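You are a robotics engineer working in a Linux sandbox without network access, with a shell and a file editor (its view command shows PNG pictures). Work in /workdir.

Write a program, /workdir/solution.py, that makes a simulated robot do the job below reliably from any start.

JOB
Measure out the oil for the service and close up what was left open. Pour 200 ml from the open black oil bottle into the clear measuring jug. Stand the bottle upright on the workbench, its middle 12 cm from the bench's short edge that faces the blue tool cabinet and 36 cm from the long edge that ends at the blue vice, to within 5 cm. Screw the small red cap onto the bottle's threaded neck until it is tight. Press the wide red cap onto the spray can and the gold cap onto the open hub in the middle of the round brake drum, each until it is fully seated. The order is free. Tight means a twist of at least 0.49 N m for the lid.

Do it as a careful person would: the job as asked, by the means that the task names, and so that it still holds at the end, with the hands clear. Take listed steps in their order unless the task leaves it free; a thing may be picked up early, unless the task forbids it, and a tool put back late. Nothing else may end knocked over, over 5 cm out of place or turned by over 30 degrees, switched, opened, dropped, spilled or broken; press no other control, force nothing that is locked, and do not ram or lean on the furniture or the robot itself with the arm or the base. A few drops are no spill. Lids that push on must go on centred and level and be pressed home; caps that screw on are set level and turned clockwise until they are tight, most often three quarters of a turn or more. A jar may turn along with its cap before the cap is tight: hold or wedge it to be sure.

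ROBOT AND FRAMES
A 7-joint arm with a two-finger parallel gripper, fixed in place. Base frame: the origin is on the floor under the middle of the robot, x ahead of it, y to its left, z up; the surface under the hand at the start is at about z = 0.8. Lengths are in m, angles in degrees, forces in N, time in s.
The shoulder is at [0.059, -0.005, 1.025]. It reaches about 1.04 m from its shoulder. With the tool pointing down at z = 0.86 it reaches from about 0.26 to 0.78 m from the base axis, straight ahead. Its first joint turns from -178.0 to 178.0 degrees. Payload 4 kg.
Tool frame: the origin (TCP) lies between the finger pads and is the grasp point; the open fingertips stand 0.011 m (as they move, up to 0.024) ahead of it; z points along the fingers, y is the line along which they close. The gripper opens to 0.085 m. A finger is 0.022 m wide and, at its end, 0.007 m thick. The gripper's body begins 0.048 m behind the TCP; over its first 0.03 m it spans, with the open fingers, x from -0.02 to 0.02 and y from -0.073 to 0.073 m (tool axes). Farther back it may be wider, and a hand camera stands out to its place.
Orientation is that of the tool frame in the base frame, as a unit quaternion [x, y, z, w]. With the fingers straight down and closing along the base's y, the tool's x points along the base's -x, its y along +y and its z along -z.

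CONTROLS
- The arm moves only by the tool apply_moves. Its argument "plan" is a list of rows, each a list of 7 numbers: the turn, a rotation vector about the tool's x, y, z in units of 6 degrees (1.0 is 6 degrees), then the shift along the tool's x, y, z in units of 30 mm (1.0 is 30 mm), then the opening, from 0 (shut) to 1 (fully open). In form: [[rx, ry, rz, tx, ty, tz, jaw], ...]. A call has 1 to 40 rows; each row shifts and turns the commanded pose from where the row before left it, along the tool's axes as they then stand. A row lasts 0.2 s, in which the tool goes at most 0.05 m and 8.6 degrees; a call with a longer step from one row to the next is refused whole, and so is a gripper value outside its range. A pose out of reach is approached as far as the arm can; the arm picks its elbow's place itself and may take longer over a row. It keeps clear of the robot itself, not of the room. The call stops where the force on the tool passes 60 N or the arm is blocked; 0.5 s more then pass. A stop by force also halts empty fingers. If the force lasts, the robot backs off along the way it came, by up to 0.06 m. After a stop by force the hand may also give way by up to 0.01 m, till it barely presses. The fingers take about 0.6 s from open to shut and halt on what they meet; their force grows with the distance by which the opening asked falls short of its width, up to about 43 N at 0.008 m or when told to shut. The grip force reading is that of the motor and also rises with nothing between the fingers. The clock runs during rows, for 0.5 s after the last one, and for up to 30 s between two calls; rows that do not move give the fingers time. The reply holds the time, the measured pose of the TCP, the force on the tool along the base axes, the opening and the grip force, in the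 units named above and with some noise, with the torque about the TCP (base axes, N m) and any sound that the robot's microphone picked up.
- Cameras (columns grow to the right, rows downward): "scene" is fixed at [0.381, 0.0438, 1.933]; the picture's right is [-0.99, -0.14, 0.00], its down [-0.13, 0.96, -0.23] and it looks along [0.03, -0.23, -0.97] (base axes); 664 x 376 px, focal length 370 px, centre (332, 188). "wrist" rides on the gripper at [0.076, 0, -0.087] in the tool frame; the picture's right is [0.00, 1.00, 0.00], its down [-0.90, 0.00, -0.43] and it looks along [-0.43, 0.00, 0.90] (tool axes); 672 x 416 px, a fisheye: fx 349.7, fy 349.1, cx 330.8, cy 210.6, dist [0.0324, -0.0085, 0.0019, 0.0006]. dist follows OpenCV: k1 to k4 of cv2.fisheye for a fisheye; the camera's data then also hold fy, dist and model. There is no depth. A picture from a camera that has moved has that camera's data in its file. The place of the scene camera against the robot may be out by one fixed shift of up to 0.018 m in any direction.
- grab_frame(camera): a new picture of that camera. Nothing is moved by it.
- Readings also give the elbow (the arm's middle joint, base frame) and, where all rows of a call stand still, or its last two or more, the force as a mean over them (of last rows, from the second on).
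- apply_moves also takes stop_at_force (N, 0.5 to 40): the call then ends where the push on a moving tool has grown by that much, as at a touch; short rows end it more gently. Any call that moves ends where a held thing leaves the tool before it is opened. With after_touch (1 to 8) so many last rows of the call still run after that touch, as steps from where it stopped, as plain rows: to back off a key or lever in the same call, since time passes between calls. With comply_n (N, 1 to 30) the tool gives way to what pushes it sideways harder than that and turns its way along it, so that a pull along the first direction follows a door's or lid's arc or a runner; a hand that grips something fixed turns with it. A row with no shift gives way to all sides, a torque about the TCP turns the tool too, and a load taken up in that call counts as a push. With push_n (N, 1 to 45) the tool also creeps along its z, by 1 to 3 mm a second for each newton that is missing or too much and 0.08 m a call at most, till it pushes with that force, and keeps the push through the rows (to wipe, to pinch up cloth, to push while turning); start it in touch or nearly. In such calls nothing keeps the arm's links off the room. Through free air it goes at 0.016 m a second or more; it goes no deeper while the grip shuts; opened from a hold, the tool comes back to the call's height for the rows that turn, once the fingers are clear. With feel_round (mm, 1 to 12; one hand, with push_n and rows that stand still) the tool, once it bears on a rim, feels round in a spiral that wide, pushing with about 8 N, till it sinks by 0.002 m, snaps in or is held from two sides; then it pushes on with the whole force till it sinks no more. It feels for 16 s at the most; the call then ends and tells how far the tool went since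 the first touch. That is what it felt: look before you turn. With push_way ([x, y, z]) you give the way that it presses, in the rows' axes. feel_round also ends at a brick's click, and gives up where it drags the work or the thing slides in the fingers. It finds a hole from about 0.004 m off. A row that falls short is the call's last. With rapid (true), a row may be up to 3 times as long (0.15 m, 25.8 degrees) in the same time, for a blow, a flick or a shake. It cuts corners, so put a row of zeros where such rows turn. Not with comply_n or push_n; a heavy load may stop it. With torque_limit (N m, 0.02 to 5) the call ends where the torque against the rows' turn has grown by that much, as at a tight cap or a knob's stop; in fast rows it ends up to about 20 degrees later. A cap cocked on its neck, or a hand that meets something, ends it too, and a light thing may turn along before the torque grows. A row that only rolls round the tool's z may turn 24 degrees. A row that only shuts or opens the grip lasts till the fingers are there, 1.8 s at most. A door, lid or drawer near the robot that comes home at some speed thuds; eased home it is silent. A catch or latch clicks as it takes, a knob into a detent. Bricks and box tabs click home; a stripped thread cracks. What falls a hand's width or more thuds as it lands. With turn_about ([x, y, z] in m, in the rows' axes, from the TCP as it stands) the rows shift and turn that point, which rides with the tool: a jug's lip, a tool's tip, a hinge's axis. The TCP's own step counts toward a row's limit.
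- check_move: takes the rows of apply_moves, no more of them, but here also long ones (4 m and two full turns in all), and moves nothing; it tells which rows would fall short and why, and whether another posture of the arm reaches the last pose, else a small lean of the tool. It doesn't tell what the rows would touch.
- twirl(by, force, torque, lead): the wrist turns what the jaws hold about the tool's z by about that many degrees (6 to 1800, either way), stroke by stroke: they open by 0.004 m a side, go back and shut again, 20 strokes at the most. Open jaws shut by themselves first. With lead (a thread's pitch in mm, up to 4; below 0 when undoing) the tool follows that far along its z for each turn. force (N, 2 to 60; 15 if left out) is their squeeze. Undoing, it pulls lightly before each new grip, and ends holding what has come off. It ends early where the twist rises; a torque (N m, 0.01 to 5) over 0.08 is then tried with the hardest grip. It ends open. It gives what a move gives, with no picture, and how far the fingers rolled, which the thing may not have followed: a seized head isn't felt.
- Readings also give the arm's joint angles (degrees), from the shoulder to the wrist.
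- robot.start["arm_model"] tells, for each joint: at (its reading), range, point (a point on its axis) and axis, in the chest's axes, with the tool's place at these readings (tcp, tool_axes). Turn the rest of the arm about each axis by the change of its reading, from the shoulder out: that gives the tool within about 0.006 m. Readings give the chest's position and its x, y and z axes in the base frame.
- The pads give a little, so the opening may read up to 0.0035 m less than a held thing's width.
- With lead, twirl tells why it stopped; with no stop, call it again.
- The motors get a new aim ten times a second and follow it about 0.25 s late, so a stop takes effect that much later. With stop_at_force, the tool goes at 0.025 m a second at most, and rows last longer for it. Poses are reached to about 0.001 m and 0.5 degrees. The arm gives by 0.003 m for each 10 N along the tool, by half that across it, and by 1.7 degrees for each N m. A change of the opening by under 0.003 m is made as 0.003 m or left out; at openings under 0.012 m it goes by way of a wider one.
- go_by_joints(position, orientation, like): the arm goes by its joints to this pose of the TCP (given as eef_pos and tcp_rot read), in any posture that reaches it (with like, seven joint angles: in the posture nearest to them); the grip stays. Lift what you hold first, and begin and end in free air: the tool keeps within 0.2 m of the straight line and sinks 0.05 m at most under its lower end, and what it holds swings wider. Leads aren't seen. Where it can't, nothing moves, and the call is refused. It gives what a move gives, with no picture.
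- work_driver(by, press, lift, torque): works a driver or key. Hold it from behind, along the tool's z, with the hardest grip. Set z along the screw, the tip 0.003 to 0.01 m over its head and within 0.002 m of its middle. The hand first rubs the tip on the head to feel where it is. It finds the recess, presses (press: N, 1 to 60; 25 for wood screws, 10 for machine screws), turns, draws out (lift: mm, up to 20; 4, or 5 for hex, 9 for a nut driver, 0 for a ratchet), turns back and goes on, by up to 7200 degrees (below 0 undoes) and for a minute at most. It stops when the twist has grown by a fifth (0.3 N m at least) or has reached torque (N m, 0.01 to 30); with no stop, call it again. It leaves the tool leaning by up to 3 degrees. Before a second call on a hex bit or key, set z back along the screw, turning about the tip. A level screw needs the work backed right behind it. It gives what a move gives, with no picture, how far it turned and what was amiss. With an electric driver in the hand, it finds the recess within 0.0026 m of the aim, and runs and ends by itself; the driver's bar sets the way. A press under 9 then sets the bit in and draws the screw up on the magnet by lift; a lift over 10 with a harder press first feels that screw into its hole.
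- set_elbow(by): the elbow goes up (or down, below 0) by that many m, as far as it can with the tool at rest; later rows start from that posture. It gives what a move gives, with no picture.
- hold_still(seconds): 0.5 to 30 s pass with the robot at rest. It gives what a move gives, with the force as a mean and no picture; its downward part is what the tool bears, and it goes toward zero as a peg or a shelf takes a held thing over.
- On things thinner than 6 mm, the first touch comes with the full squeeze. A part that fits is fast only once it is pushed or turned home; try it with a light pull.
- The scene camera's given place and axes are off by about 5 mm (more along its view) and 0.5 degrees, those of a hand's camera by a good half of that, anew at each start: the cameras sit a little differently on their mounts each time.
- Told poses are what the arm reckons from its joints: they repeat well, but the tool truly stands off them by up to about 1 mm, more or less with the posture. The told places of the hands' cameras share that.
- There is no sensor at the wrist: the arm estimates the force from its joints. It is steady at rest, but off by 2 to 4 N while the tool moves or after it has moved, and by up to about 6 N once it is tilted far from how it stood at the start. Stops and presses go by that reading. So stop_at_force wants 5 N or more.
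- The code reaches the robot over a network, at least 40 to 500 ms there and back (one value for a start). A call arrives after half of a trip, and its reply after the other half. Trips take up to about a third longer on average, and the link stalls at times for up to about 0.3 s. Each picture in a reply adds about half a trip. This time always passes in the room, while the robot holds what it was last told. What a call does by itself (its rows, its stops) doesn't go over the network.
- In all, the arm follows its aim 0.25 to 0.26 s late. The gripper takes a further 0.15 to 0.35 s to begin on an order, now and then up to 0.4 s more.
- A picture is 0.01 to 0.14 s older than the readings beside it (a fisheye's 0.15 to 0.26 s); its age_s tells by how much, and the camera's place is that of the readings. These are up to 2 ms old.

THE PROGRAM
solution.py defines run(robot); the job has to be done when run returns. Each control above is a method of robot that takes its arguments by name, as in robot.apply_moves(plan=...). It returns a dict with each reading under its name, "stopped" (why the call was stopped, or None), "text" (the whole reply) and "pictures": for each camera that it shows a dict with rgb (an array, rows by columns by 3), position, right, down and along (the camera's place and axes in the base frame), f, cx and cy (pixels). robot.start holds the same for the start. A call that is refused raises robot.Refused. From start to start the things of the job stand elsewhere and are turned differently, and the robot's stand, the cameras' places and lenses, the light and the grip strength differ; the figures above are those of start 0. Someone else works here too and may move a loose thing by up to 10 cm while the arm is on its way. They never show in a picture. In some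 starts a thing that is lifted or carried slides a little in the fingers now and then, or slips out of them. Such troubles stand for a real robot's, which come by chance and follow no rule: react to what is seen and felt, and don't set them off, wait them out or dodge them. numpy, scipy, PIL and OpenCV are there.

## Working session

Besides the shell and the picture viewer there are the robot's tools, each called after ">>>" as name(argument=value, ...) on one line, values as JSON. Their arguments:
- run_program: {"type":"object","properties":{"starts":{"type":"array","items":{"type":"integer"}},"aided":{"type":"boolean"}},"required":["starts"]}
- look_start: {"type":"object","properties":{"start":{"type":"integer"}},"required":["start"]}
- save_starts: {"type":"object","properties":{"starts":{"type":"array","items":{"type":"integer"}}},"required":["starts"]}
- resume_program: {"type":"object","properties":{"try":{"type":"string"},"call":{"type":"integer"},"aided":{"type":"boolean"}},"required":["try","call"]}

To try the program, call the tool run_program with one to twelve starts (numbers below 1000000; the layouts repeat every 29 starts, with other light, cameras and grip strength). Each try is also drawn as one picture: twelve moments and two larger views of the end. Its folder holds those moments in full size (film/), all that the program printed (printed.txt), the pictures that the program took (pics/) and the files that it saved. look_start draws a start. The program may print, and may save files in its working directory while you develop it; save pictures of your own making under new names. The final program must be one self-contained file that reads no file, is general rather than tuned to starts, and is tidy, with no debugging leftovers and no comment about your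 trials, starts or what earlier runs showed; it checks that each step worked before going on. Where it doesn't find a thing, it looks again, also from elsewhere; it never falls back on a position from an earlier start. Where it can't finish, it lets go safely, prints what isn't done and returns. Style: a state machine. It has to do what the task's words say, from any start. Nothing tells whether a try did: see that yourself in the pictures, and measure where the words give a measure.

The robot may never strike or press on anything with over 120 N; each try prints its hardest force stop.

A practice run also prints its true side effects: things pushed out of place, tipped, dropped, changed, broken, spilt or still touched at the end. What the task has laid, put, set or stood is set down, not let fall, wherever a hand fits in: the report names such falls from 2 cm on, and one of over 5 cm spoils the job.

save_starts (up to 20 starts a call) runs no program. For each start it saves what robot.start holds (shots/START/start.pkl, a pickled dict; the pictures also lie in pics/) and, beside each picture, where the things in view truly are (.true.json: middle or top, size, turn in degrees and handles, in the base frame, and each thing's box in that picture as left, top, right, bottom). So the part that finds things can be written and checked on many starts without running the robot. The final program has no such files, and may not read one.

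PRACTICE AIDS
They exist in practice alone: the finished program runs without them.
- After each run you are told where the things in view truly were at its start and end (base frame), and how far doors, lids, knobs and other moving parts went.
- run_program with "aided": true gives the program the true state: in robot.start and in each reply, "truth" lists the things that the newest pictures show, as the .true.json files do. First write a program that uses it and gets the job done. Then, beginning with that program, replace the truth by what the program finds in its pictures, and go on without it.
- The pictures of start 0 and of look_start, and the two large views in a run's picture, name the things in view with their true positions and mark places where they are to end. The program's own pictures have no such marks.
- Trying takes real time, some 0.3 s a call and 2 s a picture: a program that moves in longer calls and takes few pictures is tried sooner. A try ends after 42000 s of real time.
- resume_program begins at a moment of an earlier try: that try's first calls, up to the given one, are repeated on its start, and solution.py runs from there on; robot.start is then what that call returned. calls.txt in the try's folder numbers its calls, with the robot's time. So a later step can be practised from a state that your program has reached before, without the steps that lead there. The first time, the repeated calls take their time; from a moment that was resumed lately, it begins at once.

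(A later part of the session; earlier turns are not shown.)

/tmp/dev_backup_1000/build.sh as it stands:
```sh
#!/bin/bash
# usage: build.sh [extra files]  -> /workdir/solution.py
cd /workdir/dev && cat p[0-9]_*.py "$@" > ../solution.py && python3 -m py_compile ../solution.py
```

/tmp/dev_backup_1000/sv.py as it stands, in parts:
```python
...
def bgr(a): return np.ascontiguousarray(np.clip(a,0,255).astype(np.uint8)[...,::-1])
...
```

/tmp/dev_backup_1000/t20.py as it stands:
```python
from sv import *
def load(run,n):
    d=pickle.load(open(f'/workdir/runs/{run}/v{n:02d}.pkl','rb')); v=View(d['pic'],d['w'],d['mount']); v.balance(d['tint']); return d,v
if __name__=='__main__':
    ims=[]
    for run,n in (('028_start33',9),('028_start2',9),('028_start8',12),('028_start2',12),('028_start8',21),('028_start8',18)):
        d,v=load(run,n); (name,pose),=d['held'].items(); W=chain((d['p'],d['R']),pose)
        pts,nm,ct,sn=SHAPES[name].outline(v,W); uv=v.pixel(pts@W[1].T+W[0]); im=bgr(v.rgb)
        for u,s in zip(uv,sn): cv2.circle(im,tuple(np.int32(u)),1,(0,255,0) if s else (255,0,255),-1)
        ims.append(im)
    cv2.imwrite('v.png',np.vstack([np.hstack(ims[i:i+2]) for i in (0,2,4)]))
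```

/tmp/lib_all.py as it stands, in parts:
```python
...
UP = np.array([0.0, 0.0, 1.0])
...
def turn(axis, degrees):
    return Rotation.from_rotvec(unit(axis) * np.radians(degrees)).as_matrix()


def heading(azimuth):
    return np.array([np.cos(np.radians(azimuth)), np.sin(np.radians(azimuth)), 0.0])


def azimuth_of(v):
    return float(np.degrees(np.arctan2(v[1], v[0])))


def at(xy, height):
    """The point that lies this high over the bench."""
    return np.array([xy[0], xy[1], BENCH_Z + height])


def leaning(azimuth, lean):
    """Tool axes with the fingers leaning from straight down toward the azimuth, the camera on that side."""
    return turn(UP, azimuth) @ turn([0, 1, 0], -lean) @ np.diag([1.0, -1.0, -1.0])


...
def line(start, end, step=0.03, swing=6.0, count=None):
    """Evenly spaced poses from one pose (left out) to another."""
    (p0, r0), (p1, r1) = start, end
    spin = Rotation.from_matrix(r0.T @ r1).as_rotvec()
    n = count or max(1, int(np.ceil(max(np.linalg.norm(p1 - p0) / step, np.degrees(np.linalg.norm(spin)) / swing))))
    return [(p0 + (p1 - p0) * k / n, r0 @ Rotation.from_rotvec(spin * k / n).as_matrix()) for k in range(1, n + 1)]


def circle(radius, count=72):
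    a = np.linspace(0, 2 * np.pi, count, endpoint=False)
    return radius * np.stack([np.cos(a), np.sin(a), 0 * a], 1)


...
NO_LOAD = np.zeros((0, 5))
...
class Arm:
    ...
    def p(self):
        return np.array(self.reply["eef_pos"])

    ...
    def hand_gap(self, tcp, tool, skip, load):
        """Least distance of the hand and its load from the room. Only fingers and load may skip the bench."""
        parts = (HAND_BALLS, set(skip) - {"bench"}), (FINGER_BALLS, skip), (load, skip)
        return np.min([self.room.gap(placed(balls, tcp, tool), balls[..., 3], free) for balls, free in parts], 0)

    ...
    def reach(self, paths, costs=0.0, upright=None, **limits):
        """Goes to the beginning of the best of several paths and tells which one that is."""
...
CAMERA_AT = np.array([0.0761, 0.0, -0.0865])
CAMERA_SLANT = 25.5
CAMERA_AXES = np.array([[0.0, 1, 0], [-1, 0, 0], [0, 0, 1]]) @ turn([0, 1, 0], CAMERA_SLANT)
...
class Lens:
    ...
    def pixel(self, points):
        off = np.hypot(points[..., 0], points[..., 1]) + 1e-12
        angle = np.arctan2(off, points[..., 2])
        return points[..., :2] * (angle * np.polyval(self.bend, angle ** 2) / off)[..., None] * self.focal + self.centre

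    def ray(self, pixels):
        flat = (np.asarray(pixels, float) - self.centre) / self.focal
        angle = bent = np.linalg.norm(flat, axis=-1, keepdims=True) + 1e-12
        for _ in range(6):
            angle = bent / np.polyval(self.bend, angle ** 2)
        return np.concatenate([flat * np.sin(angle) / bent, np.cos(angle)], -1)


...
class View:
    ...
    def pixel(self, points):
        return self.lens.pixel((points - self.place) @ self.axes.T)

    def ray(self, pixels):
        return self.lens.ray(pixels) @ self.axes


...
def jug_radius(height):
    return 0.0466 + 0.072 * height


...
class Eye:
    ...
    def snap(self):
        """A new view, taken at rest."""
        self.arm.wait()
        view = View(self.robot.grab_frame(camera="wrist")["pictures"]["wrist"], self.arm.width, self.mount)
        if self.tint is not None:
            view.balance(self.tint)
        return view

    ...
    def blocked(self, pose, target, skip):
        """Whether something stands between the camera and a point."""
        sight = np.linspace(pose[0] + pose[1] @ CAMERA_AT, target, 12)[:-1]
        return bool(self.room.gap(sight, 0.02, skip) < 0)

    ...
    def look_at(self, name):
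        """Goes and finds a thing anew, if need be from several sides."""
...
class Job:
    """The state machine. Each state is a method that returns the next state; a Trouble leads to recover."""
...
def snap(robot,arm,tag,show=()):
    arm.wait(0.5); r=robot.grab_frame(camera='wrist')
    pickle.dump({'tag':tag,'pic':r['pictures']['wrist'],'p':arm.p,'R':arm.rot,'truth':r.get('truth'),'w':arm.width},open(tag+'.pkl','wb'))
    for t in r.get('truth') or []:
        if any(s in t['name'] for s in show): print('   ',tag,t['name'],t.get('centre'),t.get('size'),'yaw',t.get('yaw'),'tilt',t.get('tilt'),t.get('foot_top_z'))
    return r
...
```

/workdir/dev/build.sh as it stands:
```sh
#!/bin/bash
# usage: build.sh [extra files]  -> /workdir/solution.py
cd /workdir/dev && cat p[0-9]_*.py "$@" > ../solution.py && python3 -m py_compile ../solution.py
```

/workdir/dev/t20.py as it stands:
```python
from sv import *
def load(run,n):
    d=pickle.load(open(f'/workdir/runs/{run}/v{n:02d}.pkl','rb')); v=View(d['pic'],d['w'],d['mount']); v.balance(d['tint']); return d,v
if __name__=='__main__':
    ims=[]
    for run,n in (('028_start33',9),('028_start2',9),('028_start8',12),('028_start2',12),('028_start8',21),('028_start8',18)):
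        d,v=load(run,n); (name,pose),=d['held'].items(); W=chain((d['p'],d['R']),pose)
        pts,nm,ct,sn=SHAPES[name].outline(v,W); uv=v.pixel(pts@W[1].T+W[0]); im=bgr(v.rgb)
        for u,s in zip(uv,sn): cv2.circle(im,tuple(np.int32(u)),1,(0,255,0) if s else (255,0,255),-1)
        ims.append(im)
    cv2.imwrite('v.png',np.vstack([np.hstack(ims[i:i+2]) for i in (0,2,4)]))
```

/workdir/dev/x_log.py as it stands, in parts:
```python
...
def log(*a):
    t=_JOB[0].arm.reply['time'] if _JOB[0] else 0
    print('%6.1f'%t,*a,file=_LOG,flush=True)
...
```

View /workdir/dev/v.png

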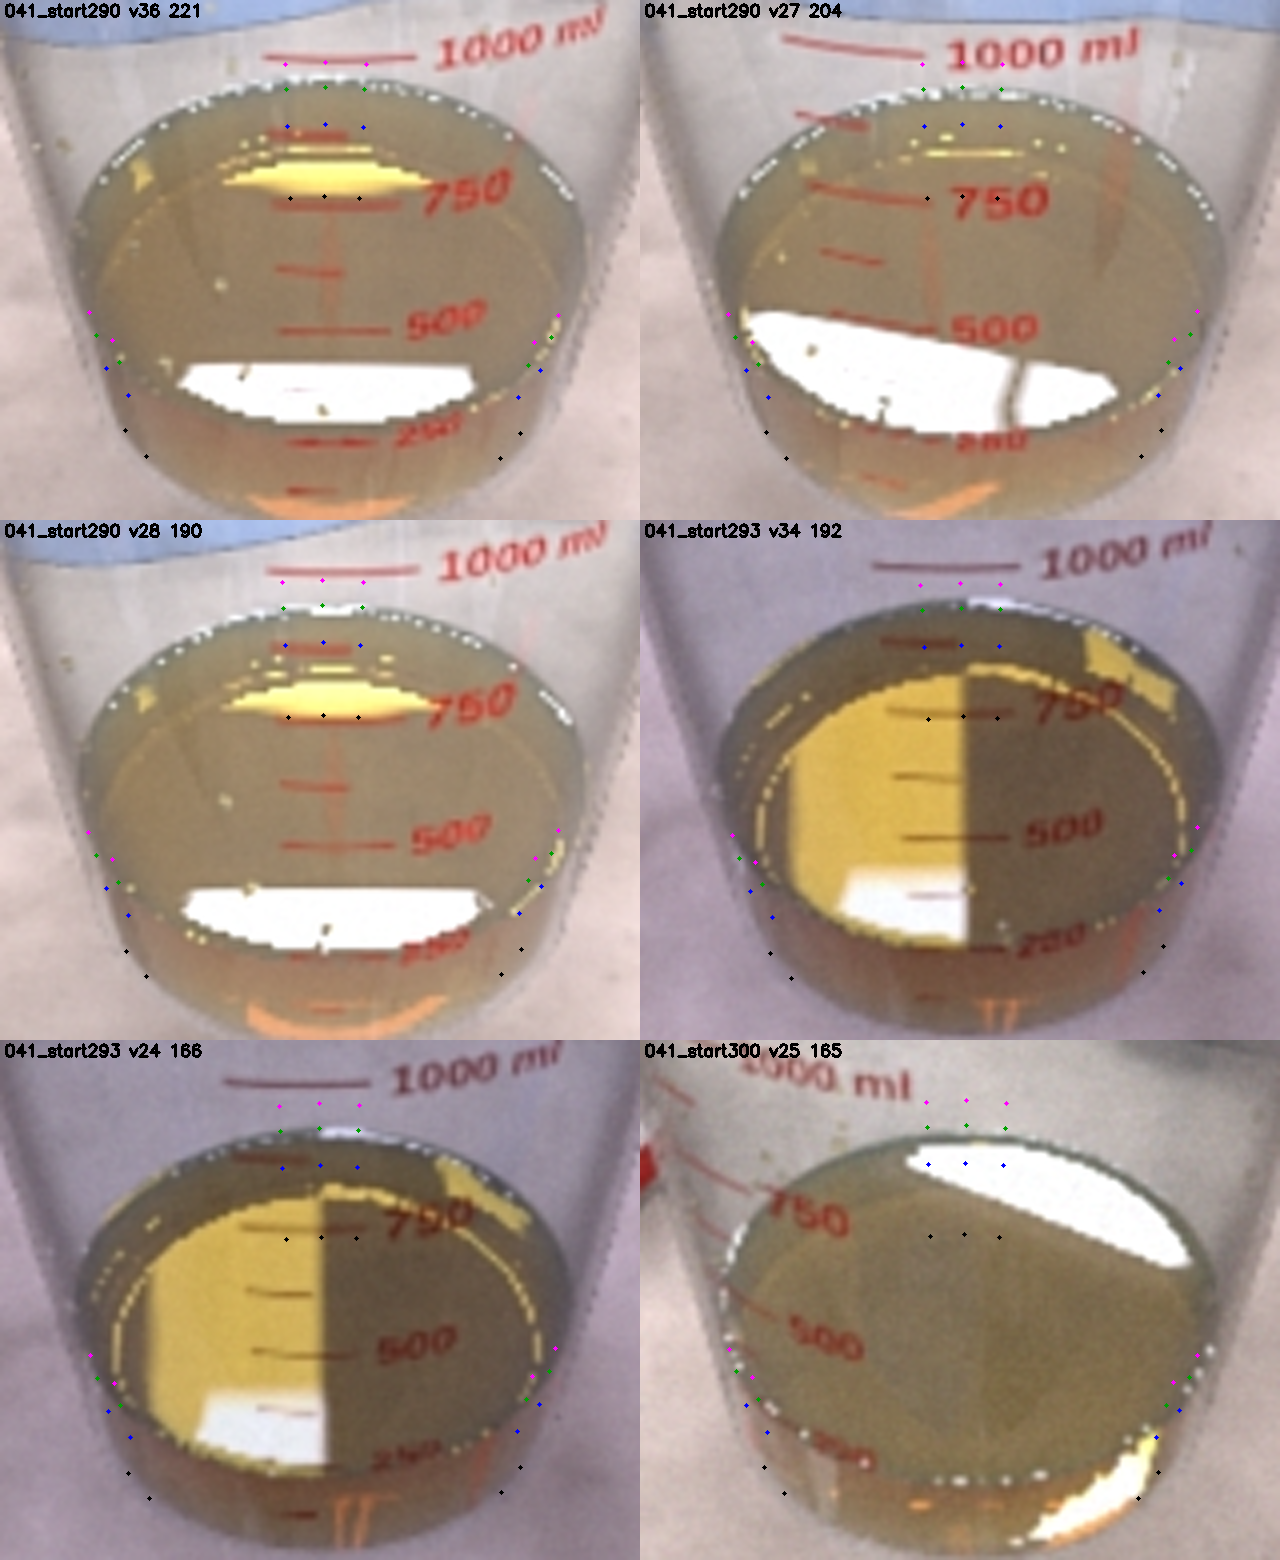

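```bash
cd /workdir/dev; cat > t57.py <<'EOF'
from t20 import *
run=sys.argv[1]; ims=[]
for n in map(int,sys.argv[2:]):
    d,v=load(run,n); J=d['things']['jug'][0]; c=v.pixel(J+0.03*UP); Z=6
    x0,y0=int(c[0])-75,max(0,int(c[1])-55); im=cv2.resize(bgr(v.rgb)[y0:y0+135,x0:x0+150],None,fx=Z,fy=Z,interpolation=cv2.INTER_CUBIC)
    az=azimuth_of(v.place-J); print(n,'cam',(v.place-J).round(3),'az %.0f'%az,x0,y0)
    for h,dr,col,rg in ((0.0,0.003,(0,0,0),range(-90,91,15)),(0.0031,0,(255,255,255),range(-90,91,15)),(0.03095,0,(0,255,0),range(0,360,10)),(0.0208,0.003,(255,0,0),range(-20,21,10)),(0.0376,0.003,(255,0,255),range(-20,21,10)),(0.0535,0.003,(255,255,0),range(-20,21,10))):
        for a in rg:
            u=(v.pixel(J+(jug_radius(h)+dr)*heading(az+a)+h*UP)-[x0,y0]+0.5)*Z; cv2.circle(im,tuple(np.int32(u)),2,col,-1)
    cv2.putText(im,'%s v%d'%(run,n),(4,16),0,0.55,(0,0,0),2); ims.append(im)
cv2.imwrite('v.png',np.vstack([np.hstack(ims[i:i+2]) for i in range(0,len(ims),2)]))
EOF
python3 t57.py 041_start290 36 37 38 39
```

```text
36 cam [-0.14  -0.141  0.227] az -135 253 30
37 cam [-0.053  0.192  0.226] az 105 252 30
38 cam [0.051 0.193 0.227] az 75 253 31
39 cam [-0.142  0.14   0.226] az 136 253 30
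```

View /workdir/dev/v.png

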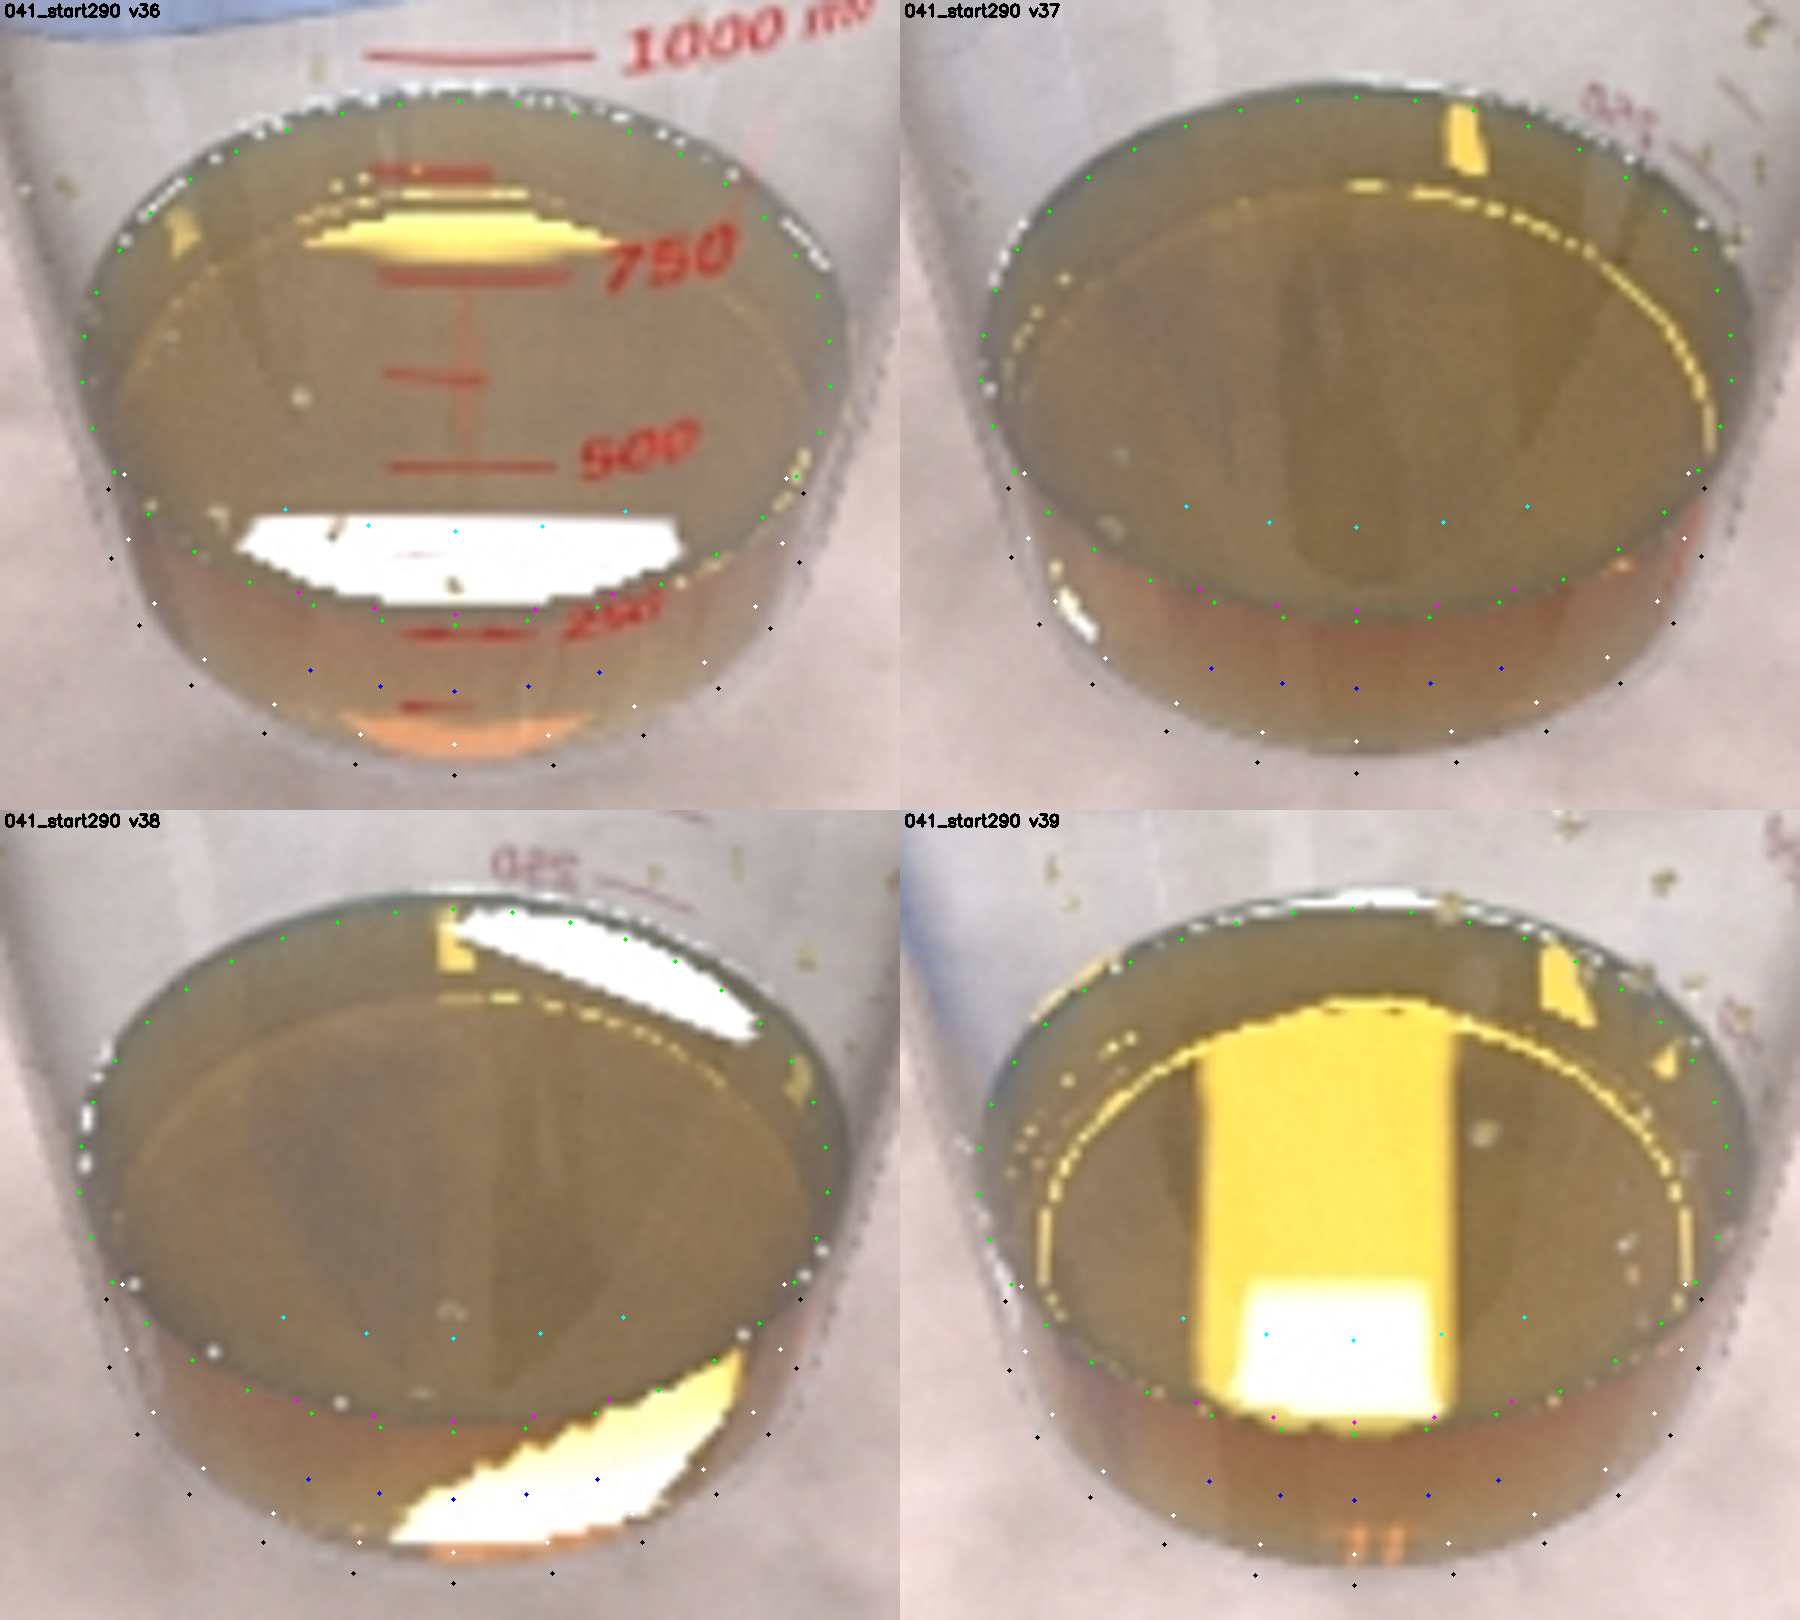

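```bash
cd /workdir/dev; cat > t58.py <<'EOF'
from t20 import *
from scipy.optimize import least_squares
run='041_start290'; V={n:load(run,n) for n in (36,37,38,39)}; J=V[36][0]['things']['jug'][0]
O={36:(253,30,0,0),37:(252,30,900,0),38:(253,31,0,810),39:(253,30,900,810)}
def px(n,x,y): x0,y0,ox,oy=O[n]; return np.array([(x-ox)/6-0.5+x0,(y-oy)/6-0.5+y0])
for tag,obs in (('end by text',{36:(535,635),37:(1663,145),38:(597,883)}),('other end',{36:(402,634),37:(1735,197),38:(697,912)})):
    r=least_squares(lambda p:np.concatenate([V[n][1].pixel(J+p)-px(n,*u) for n,u in obs.items()]),[0,0,0.03])
    print(tag,(1e3*r.x).round(1),'r %.1f'%(1e3*np.hypot(*r.x[:2])),r.fun.round(1))
# the oil's rim
rim={36:[(76,360),(850,350),(450,88),(450,612),(230,150),(700,145)],37:[(982,340),(1755,340),(1360,78),(1360,622),(1150,125),(1600,130)],38:[(78,1160),(848,1160),(450,892),(450,1424),(230,945),(690,945)],39:[(978,1160),(1752,1160),(1360,888),(1360,1432)]}
def res(p):
    out=[]
    for n,us in rim.items():
        c=V[n][1].pixel(J+np.array([p[0],p[1],p[2]])+p[3]*np.array([heading(a) for a in np.arange(0,360,0.2)]))
        out+=[np.linalg.norm(c-px(n,*u),axis=1).min() for u in us]
    return out
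r=least_squares(res,[0,0,0.032,0.049],x_scale=1e-3); print('rim',(1e3*r.x).round(1),np.round(r.fun,1))
foot={36:[(450,762)],37:[(1360,755)],38:[(450,1565)],39:[(1360,1566)]}
for n,(u,) in foot.items():
    v=V[n][1]; az=azimuth_of(v.place-J)
    print(n,[ (R,round(1e3*least_squares(lambda h:(v.pixel(J+r.x*[1,1,0,0]@np.eye(4)[:,:3]+R*1e-3*heading(az)+h[0]*UP)-px(n,*u))[1:],[0.0]).x[0],1)) for R in (46.6,48,49.6)])
EOF
python3 t58.py; cat mkresume.py; sed -n '/^def camera_pose/,/^def /p' p*.py; grep -n '"jug": Shape' -A6 p4_find.py
```

```text
end by text [-31.9 -44.   35.2] r 54.4 [-1.   0.4 -0.1 -0.1 -1.2 -0.5]
other end [-43.3 -33.9  36.3] r 55.0 [-1.3  0.5 -0.3  0.5 -1.5 -1.1]
rim [-0.9 -0.7 33.4 49.9] [1.1 1.4 0.1 2.6 1.5 0.9 0.6 0.8 0.1 1.4 0.2 0.8 0.7 0.8 0.6 0.4 0.5 0.2
 0.5 0.6 0.8 0.4]
36 [(46.6, np.float64(0.4)), (48, np.float64(2.5)), (49.6, np.float64(4.9))]
37 [(46.6, np.float64(-0.9)), (48, np.float64(1.2)), (49.6, np.float64(3.6))]
38 [(46.6, np.float64(-1.4)), (48, np.float64(0.6)), (49.6, np.float64(3.0))]
39 [(46.6, np.float64(0.2)), (48, np.float64(2.3)), (49.6, np.float64(4.7))]
# usage: mkresume.py run vNN 'python lines run with job/arm/eye before the state machine goes on; sets state'
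import sys,pickle,base64,numpy as np
run,n,code=sys.argv[1:4]; st=int(run.split('start')[1])
d=pickle.load(open(f'/workdir/runs/{run}/v{int(n):02d}.pkl','rb')); s=pickle.load(open(f'/workdir/shots/{st%29}/start.pkl','rb'))
pic=dict(d['pic']); pic['rgb']=np.zeros(pic['rgb'].shape[:2]+(0,),np.uint8)
scene={k:v for k,v in s['pictures']['scene'].items() if k!='rgb'}
blob={k:d[k] for k in('mount','tint','things','held','corner')}; blob['start']={k:s[k] for k in('arm_model','chest axes','chest position')}; blob['start']['pictures']={'wrist':pic,'scene':scene}
open('x_resume.py','w').write('''
import base64
_B=pickle.loads(base64.b64decode(%r))
def run(robot):
    rb=_Robot(robot); now=robot.start; rb.start={**now,**_B['start']}
    if 'arm_model' in now: rb.start.update({k:now[k] for k in('arm_model','chest axes','chest position')})
    job=_JOB[0]=Job(rb); arm,eye=job.arm,job.eye; eye.mount,eye.tint,eye.corner=_B['mount'],_B['tint'],_B['corner']
    for n,p in _B['things'].items(): eye.note(n,p)
    for n,p in _B['held'].items(): job.hold(n,p)
    g=Grid(0.6*heading(azimuth_of(eye.middle)),0.6,0.003); eye.bare=g,np.ones((g.size,g.size))
    if 'pour' in SKIP:
        def pour(self): self.tip(0); self.oil,self.oil_unread=200.,True; return self.stand_bottle
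        Job.pour=pour; Eye.oil_in_jug=lambda s:200.
    L=dict(globals(),job=job,arm=arm,eye=eye); exec(%r,L)
    real=job.survey
    def first(): job.survey=real; return L['state']
    job.survey=first
    try: job.run()
    finally: log('end: calls',job.robot.n,'todo',job.todo,'failures',dict(job.failures))
'''%(base64.b64encode(pickle.dumps(blob)),code))
def camera_pose(place, azimuth, lean):
    """The tool's pose that puts the hand's camera at a place, looking down and by lean toward the azimuth."""
    rot = leaning(azimuth, lean + CAMERA_SLANT)
    return place - rot @ CAMERA_AT, rot


def fingertip(width):
80:    "jug": Shape(
81-        0.26, 0.145, [lathed((0.0507, 0.002), (0.056, 0.14), (0.0592, 0.144))],
82-        [ring(0.0592, 0.144), ring(0.0478, 0.0044)],
83-        [("edge", 0.144, 0.056, 0.062, 1.5), ("edge", 0.004, 0.045, 0.052, 1.5), ("dark", 0.127, 0, 0.04, -0.5),
84-         ("red", 0.127, 0, 0.04, -1)]),
85-    "bottle": Shape(
86-        0.55, 0.223,
```

```bash
cd /workdir; grep -n "CAMERA_A\|CAMERA_SLANT" dev/p[1-3]*.py | head -8; grep -n '"handle": Shape' -A3 dev/p4_find.py; python3 - <<'EOF'
import pickle,numpy as np
for r,n in (('041_start290',36),('041_start293',34),('041_start300',25)):
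    d=pickle.load(open(f'/workdir/runs/{r}/v{n}.pkl','rb')); J=d['things']['jug']; c=np.array(d['pic']['position'])-J[0]
    print(r,J[0].round(3),'jug x az',np.degrees(np.arctan2(J[1][1,0],J[1][0,0])).round(),'cam az',np.degrees(np.arctan2(c[1],c[0])).round())
EOF
```

```text
dev/p3_view.py:3:CAMERA_AT = np.array([0.0761, 0.0, -0.0865])
dev/p3_view.py:4:CAMERA_SLANT = 25.5
dev/p3_view.py:5:CAMERA_AXES = np.array([[0.0, 1, 0], [-1, 0, 0], [0, 0, 1]]) @ turn([0, 1, 0], CAMERA_SLANT)
dev/p3_view.py:10:    rot = leaning(azimuth, lean + CAMERA_SLANT)
dev/p3_view.py:11:    return place - rot @ CAMERA_AT, rot
93:    "handle": Shape(
94-        0.1, 0.145, [np.concatenate([oblong(0.035, 0.017, 0.002, h, 0.078) for h in (0.124, 0.131)]),
95-                     np.concatenate([oblong(0.011, 0.017, 0.002, h, 0.0955) for h in (0.031, 0.124)])],
96-        [np.array([[-0.0713 + 0.0203 * abs(k), 0.03 * k, 0.144] for k in (-1, 0, 1, 0)])]),
041_start290 [ 0.58  -0.126  0.8  ] jug x az -32.0 cam az -135.0
041_start293 [ 0.676 -0.116  0.8  ] jug x az -123.0 cam az 135.0
041_start300 [ 0.58  -0.269  0.8  ] jug x az 134.0 cam az 75.0
```

```bash
cd /workdir; cat > dev/exp18.py <<'EOF'
def low_views(job,tag):
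    arm,eye=job.arm,job.eye; J,R=eye.look_at('jug'); mark=azimuth_of(R[:,0])-102
    for aside in (0,180,35,-35):
        poses,costs=[],[]
        for da,dist,h,pitch,roll,yaw in product((0,-10,10,20,-20),(0.15,0.18,0.21,0.25,0.3),(0.045,0.055,0.07,0.085,0.1,0.12),(0,12,24),(0,60,90,120,180,-120,-90,-60),(0,-18,18)):
            az=mark+aside+da; place=at(J+dist*heading(az),h)
            if roll==0 and h<0.1: continue
            rot=leaning(az+180+yaw,90-pitch+CAMERA_SLANT); cam=rot@CAMERA_AXES.T@turn(UP,roll); rot=cam@CAMERA_AXES
            pose=(place-rot@CAMERA_AT,rot); ray=cam.T@(J+0.03*UP-place)
            if ray[1]/ray[2]>0.12 and abs(ray[0]/ray[2])>0.2 or abs(ray[1]/ray[2])>0.45: continue
            if eye.blocked(pose,J+0.03*UP+0.05*heading(az),('jug','bench')): continue
            poses.append([pose]); costs.append(15*dist+12*(h-0.032)/(dist-0.05)+abs(da)/25)
        keep=np.argsort(costs); P=np.array([poses[i][0][0] for i in keep]); A=np.array([poses[i][0][1] for i in keep])
        keep=keep[arm.hand_gap(P,A,(),NO_LOAD)>0.012][:500]
        try:
            i=arm.reach([poses[k] for k in keep],[costs[k] for k in keep],least=0.012,wanted=0.015); v=eye.snap()
            log('  v%02d LOW'%_N[0],tag,aside,(v.place-J).round(3))
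        except (Trouble,IndexError) as e: log('LOW failed',aside,e)
def _check(self,_f=Job.check_oil):
    r=_f(self); low_views(self,'after'); return r
_check.__name__='check_oil'; Job.check_oil=_check
SKIP=('gold cap','wide cap','small cap','bottle')
EOF
dev/build.sh x_log.py exp18.py
```

```text
(no output)
```

>>> run_program(starts=[290,293], aided=true)

```text
start 290: the program ran to its end; ended at 538 s after 235 calls; force stops 0; side effects: none; picture: runs/053_start290/film.png
truly, at the start (base frame, m): motor oil bottle middle [0.397, 0.014, 0.911], turned 45.0 degrees; measuring jug middle [0.591, -0.133, 0.872], turned -31.0 degrees; workbench top top [0.552, -0.226, 0.8], turned 135.0 degrees; penetrating oil can middle [0.61, -0.374, 0.881], turned 79.0 degrees; brake drum middle [0.433, -0.663, 0.834], turned 7.0 degrees; vice jaw middle [0.028, -0.311, 0.87], slid to -0.0 (shut 0.0, open 0.08); vice screw bar middle [-0.025, -0.258, 0.846], turned to -0.0 degrees (shut 0.0, open 200.0); lid middle [0.24, -0.368, 0.811], turned 135.0 degrees; grease cap middle [0.226, -0.523, 0.815], turned 135.0 degrees
truly, at the end (base frame, m): motor oil bottle middle [0.287, -0.21, 0.911], turned 60.0 degrees; measuring jug middle [0.591, -0.133, 0.872], turned -31.0 degrees; workbench top top [0.552, -0.226, 0.8], turned 135.0 degrees; penetrating oil can middle [0.61, -0.374, 0.881], turned 79.0 degrees; brake drum middle [0.433, -0.663, 0.834], turned 7.0 degrees; shop rag middle [0.703, 0.098, 0.801], its own corners [[0.9, 0.122, 0.802], [0.696, 0.285, 0.802], [0.525, 0.081, 0.801], [0.728, -0.081, 0.803]], 100% lying open; steel parts dish middle [0.778, -0.24, 0.821], turned 135.0 degrees; spark plug middle [0.361, -0.332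, 0.843], turned 149.0 degrees; mower cylinder head middle [0.361, -0.332, 0.818], turned 149.0 degrees; thick extension bar middle [0.703, -0.459, 0.807], turned 147.0 degrees
truly, parts that move: vice jaw slides from 0 (shut) to 80 (open) mm: -0 at the start, -0 to -0 on the way, -0 at the end; vice screw bar turns from 0 (shut) to 200 (open) degrees: -0 at the start, -0 to -0 on the way, -0 at the end; first side latch turns from 0 (shut) to 80 (open) degrees: 55 at the start, 55 to 55 on the way, 55 at the end
The jug holds 164 ml, as seen.
The jug holds 211 ml, as seen.

start 293: the program ran to its end; ended at 468 s after 234 calls; force stops 0; side effects: none; picture: runs/053_start293/film.png
truly, at the start (base frame, m): motor oil bottle middle [0.517, 0.07, 0.911], turned -143.0 degrees; measuring jug middle [0.668, -0.129, 0.872], turned -125.0 degrees; workbench top top [0.693, -0.156, 0.8], turned 135.0 degrees; penetrating oil can middle [0.762, -0.314, 0.881], turned 103.0 degrees; brake drum middle [0.52, -0.582, 0.834], turned -13.0 degrees; vice jaw middle [0.169, -0.24, 0.87], slid to -0.0 (shut 0.0, open 0.08); spark plug middle [0.502, -0.262, 0.843], turned 149.0 degrees; lid middle [0.382, -0.297, 0.811], turned 135.0 degrees; vice screw bar middle [0.117, -0.187, 0.846], turned to -0.0 degrees (shut 0.0, open 200.0); mower cylinder head middle [0.502, -0.262, 0.818], turned 149.0 degrees
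truly, at the end (base frame, m): motor oil bottle middle [0.427, -0.142, 0.911], turned -120.0 degrees; measuring jug middle [0.668, -0.129, 0.872], turned -125.0 degrees; workbench top top [0.693, -0.156, 0.8], turned 135.0 degrees; penetrating oil can middle [0.762, -0.314, 0.881], turned 103.0 degrees; brake drum middle [0.52, -0.582, 0.834], turned -13.0 degrees; shop rag middle [0.844, 0.169, 0.801], its own corners [[1.041, 0.193, 0.802], [0.837, 0.355, 0.802], [0.667, 0.152, 0.801], [0.869, -0.01, 0.803]], 100% lying open; steel parts dish middle [0.919, -0.17, 0.821], turned 135.0 degrees; spark plug middle [0.502, -0.262, 0.843], turned 149.0 degrees; mower cylinder head middle [0.502, -0.262, 0.818], turned 149.0 degrees; lid middle [0.7, -0.403, 0.823], turned 135.0 degrees; thick extension bar middle [0.844, -0.388, 0.807], turned 147.0 degrees; lid middle [0.382, -0.297, 0.811], turned 135.0 degrees
truly, parts that move: vice jaw slides from 0 (shut) to 80 (open) mm: -0 at the start, -0 to -0 on the way, -0 at the end; vice screw bar turns from 0 (shut) to 200 (open) degrees: -0 at the start, -0 to -0 on the way, -0 at the end; first side latch turns from 0 (shut) to 80 (open) degrees: 55 at the start, 55 to 55 on the way, 55 at the end
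The jug holds 174 ml, as seen.
The jug holds 201 ml, as seen.
```

```bash
cd /workdir; for d in runs/053_*; do echo == $d; grep -E "LOW|OIL|METERED|TROUBLE|end:" $d/log.txt | cut -c1-170; done
```

```text
== runs/053_start290
 175.3   METERED 197.4 sd 6.5 left 558 brisk 10.8 scale 1.06
 208.3   v16 OIL 160.2038144245808
 214.5   v17 OIL 164.16616487829114
 232.6   v18 OIL 171.9874676166741
 236.4   v19 OIL 167.1109481120379
 256.5   v21 LOW after 0 [-0.082 -0.192  0.047]
 274.7   v22 LOW after 180 [0.115 0.174 0.047]
 287.2 LOW failed 35 no way found for the arm
 337.4   v23 LOW after -35 [-0.177 -0.11   0.057]
 417.9   METERED 196.3 sd 8.2 left 507 brisk 15.2 scale 1.02
 450.2   v31 OIL 200.41658065052746
 456.3   v32 OIL 207.55368256359358
 474.5   v33 OIL 213.23486936596828
 478.4   v34 OIL 212.57729674173515
 498.4   v36 LOW after 0 [-0.082 -0.191  0.047]
 525.8   v37 LOW after 180 [0.115 0.174 0.046]
 538.0 LOW failed 35 no way found for the arm
 538.0 LOW failed -35 no way found for the arm
 538.0 end: calls 235 real 3312 s cpu 158 todo [] failures {}
== runs/053_start293
 143.5   METERED 196.1 sd 6.0 left 475 brisk 9.4 scale 1.16
 187.3   v15 OIL 170.65604047369519
 194.2   v16 OIL 177.28834420288248
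 212.4   v17 OIL 175.45197297459674
 233.9   v19 LOW after 0 [-0.146  0.15   0.049]
 233.9 LOW failed 180 no way found for the arm
 244.6   v20 LOW after 35 [-0.179  0.108  0.048]
 255.1   v21 LOW after -35 [-0.034  0.209  0.048]
 330.1   METERED 196.7 sd 9.4 left 444 brisk 12.9 scale 0.98
 374.3   v30 OIL 193.85388455940262
 381.3   v31 OIL 202.92667232094684
 400.1   v32 OIL 200.5601918543252
 417.5   v33 OIL 198.7758699595952
 442.5   v35 LOW after 0 [-0.146  0.15   0.049]
 442.5 LOW failed 180 no way found for the arm
 454.1   v36 LOW after 35 [-0.18   0.108  0.048]
 466.0   v37 LOW after -35 [-0.034  0.208  0.048]
 467.9 end: calls 234 real 2972 s cpu 62 todo [] failures {}
```

```bash
cd /workdir/dev; cat > t59.py <<'EOF'
from t20 import *
ims=[]
for a in sys.argv[1:]:
    run,n=a.split(':'); d,v=load(run,int(n)); J=d['things']['jug'][0]; az=azimuth_of(v.place-J)
    # resample onto an upright plane through the jug's near wall, 8 px per mm
    us=np.arange(-0.052,0.052,0.000125); hs=np.arange(0.062,-0.006,-0.000125)
    P=J+0.052*heading(az)+us[None,:,None]*heading(az+90)+hs[:,None,None]*UP
    uv=v.pixel(P).astype(np.float32); im=cv2.remap(bgr(v.rgb),uv[...,0],uv[...,1],cv2.INTER_CUBIC)
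    for h in range(0,61,5):
        y=int((0.062-h/1000)/0.000125); cv2.line(im,(0,y),(14,y),(0,0,0),1); cv2.putText(im,str(h),(16,y+4),0,0.4,(0,0,0),1)
    cv2.putText(im,a+' cam %s'%((v.place-J).round(3),),(60,16),0,0.55,(0,0,0),2); ims.append(im)
while len(ims)%2: ims.append(ims[0]*0)
cv2.imwrite('v.png',np.vstack([np.hstack(ims[i:i+2]) for i in range(0,len(ims),2)]))
EOF
python3 t59.py 053_start290:21 053_start290:36 053_start293:19 053_start293:35 053_start290:22 053_start290:37
```

```text
(no output)
```

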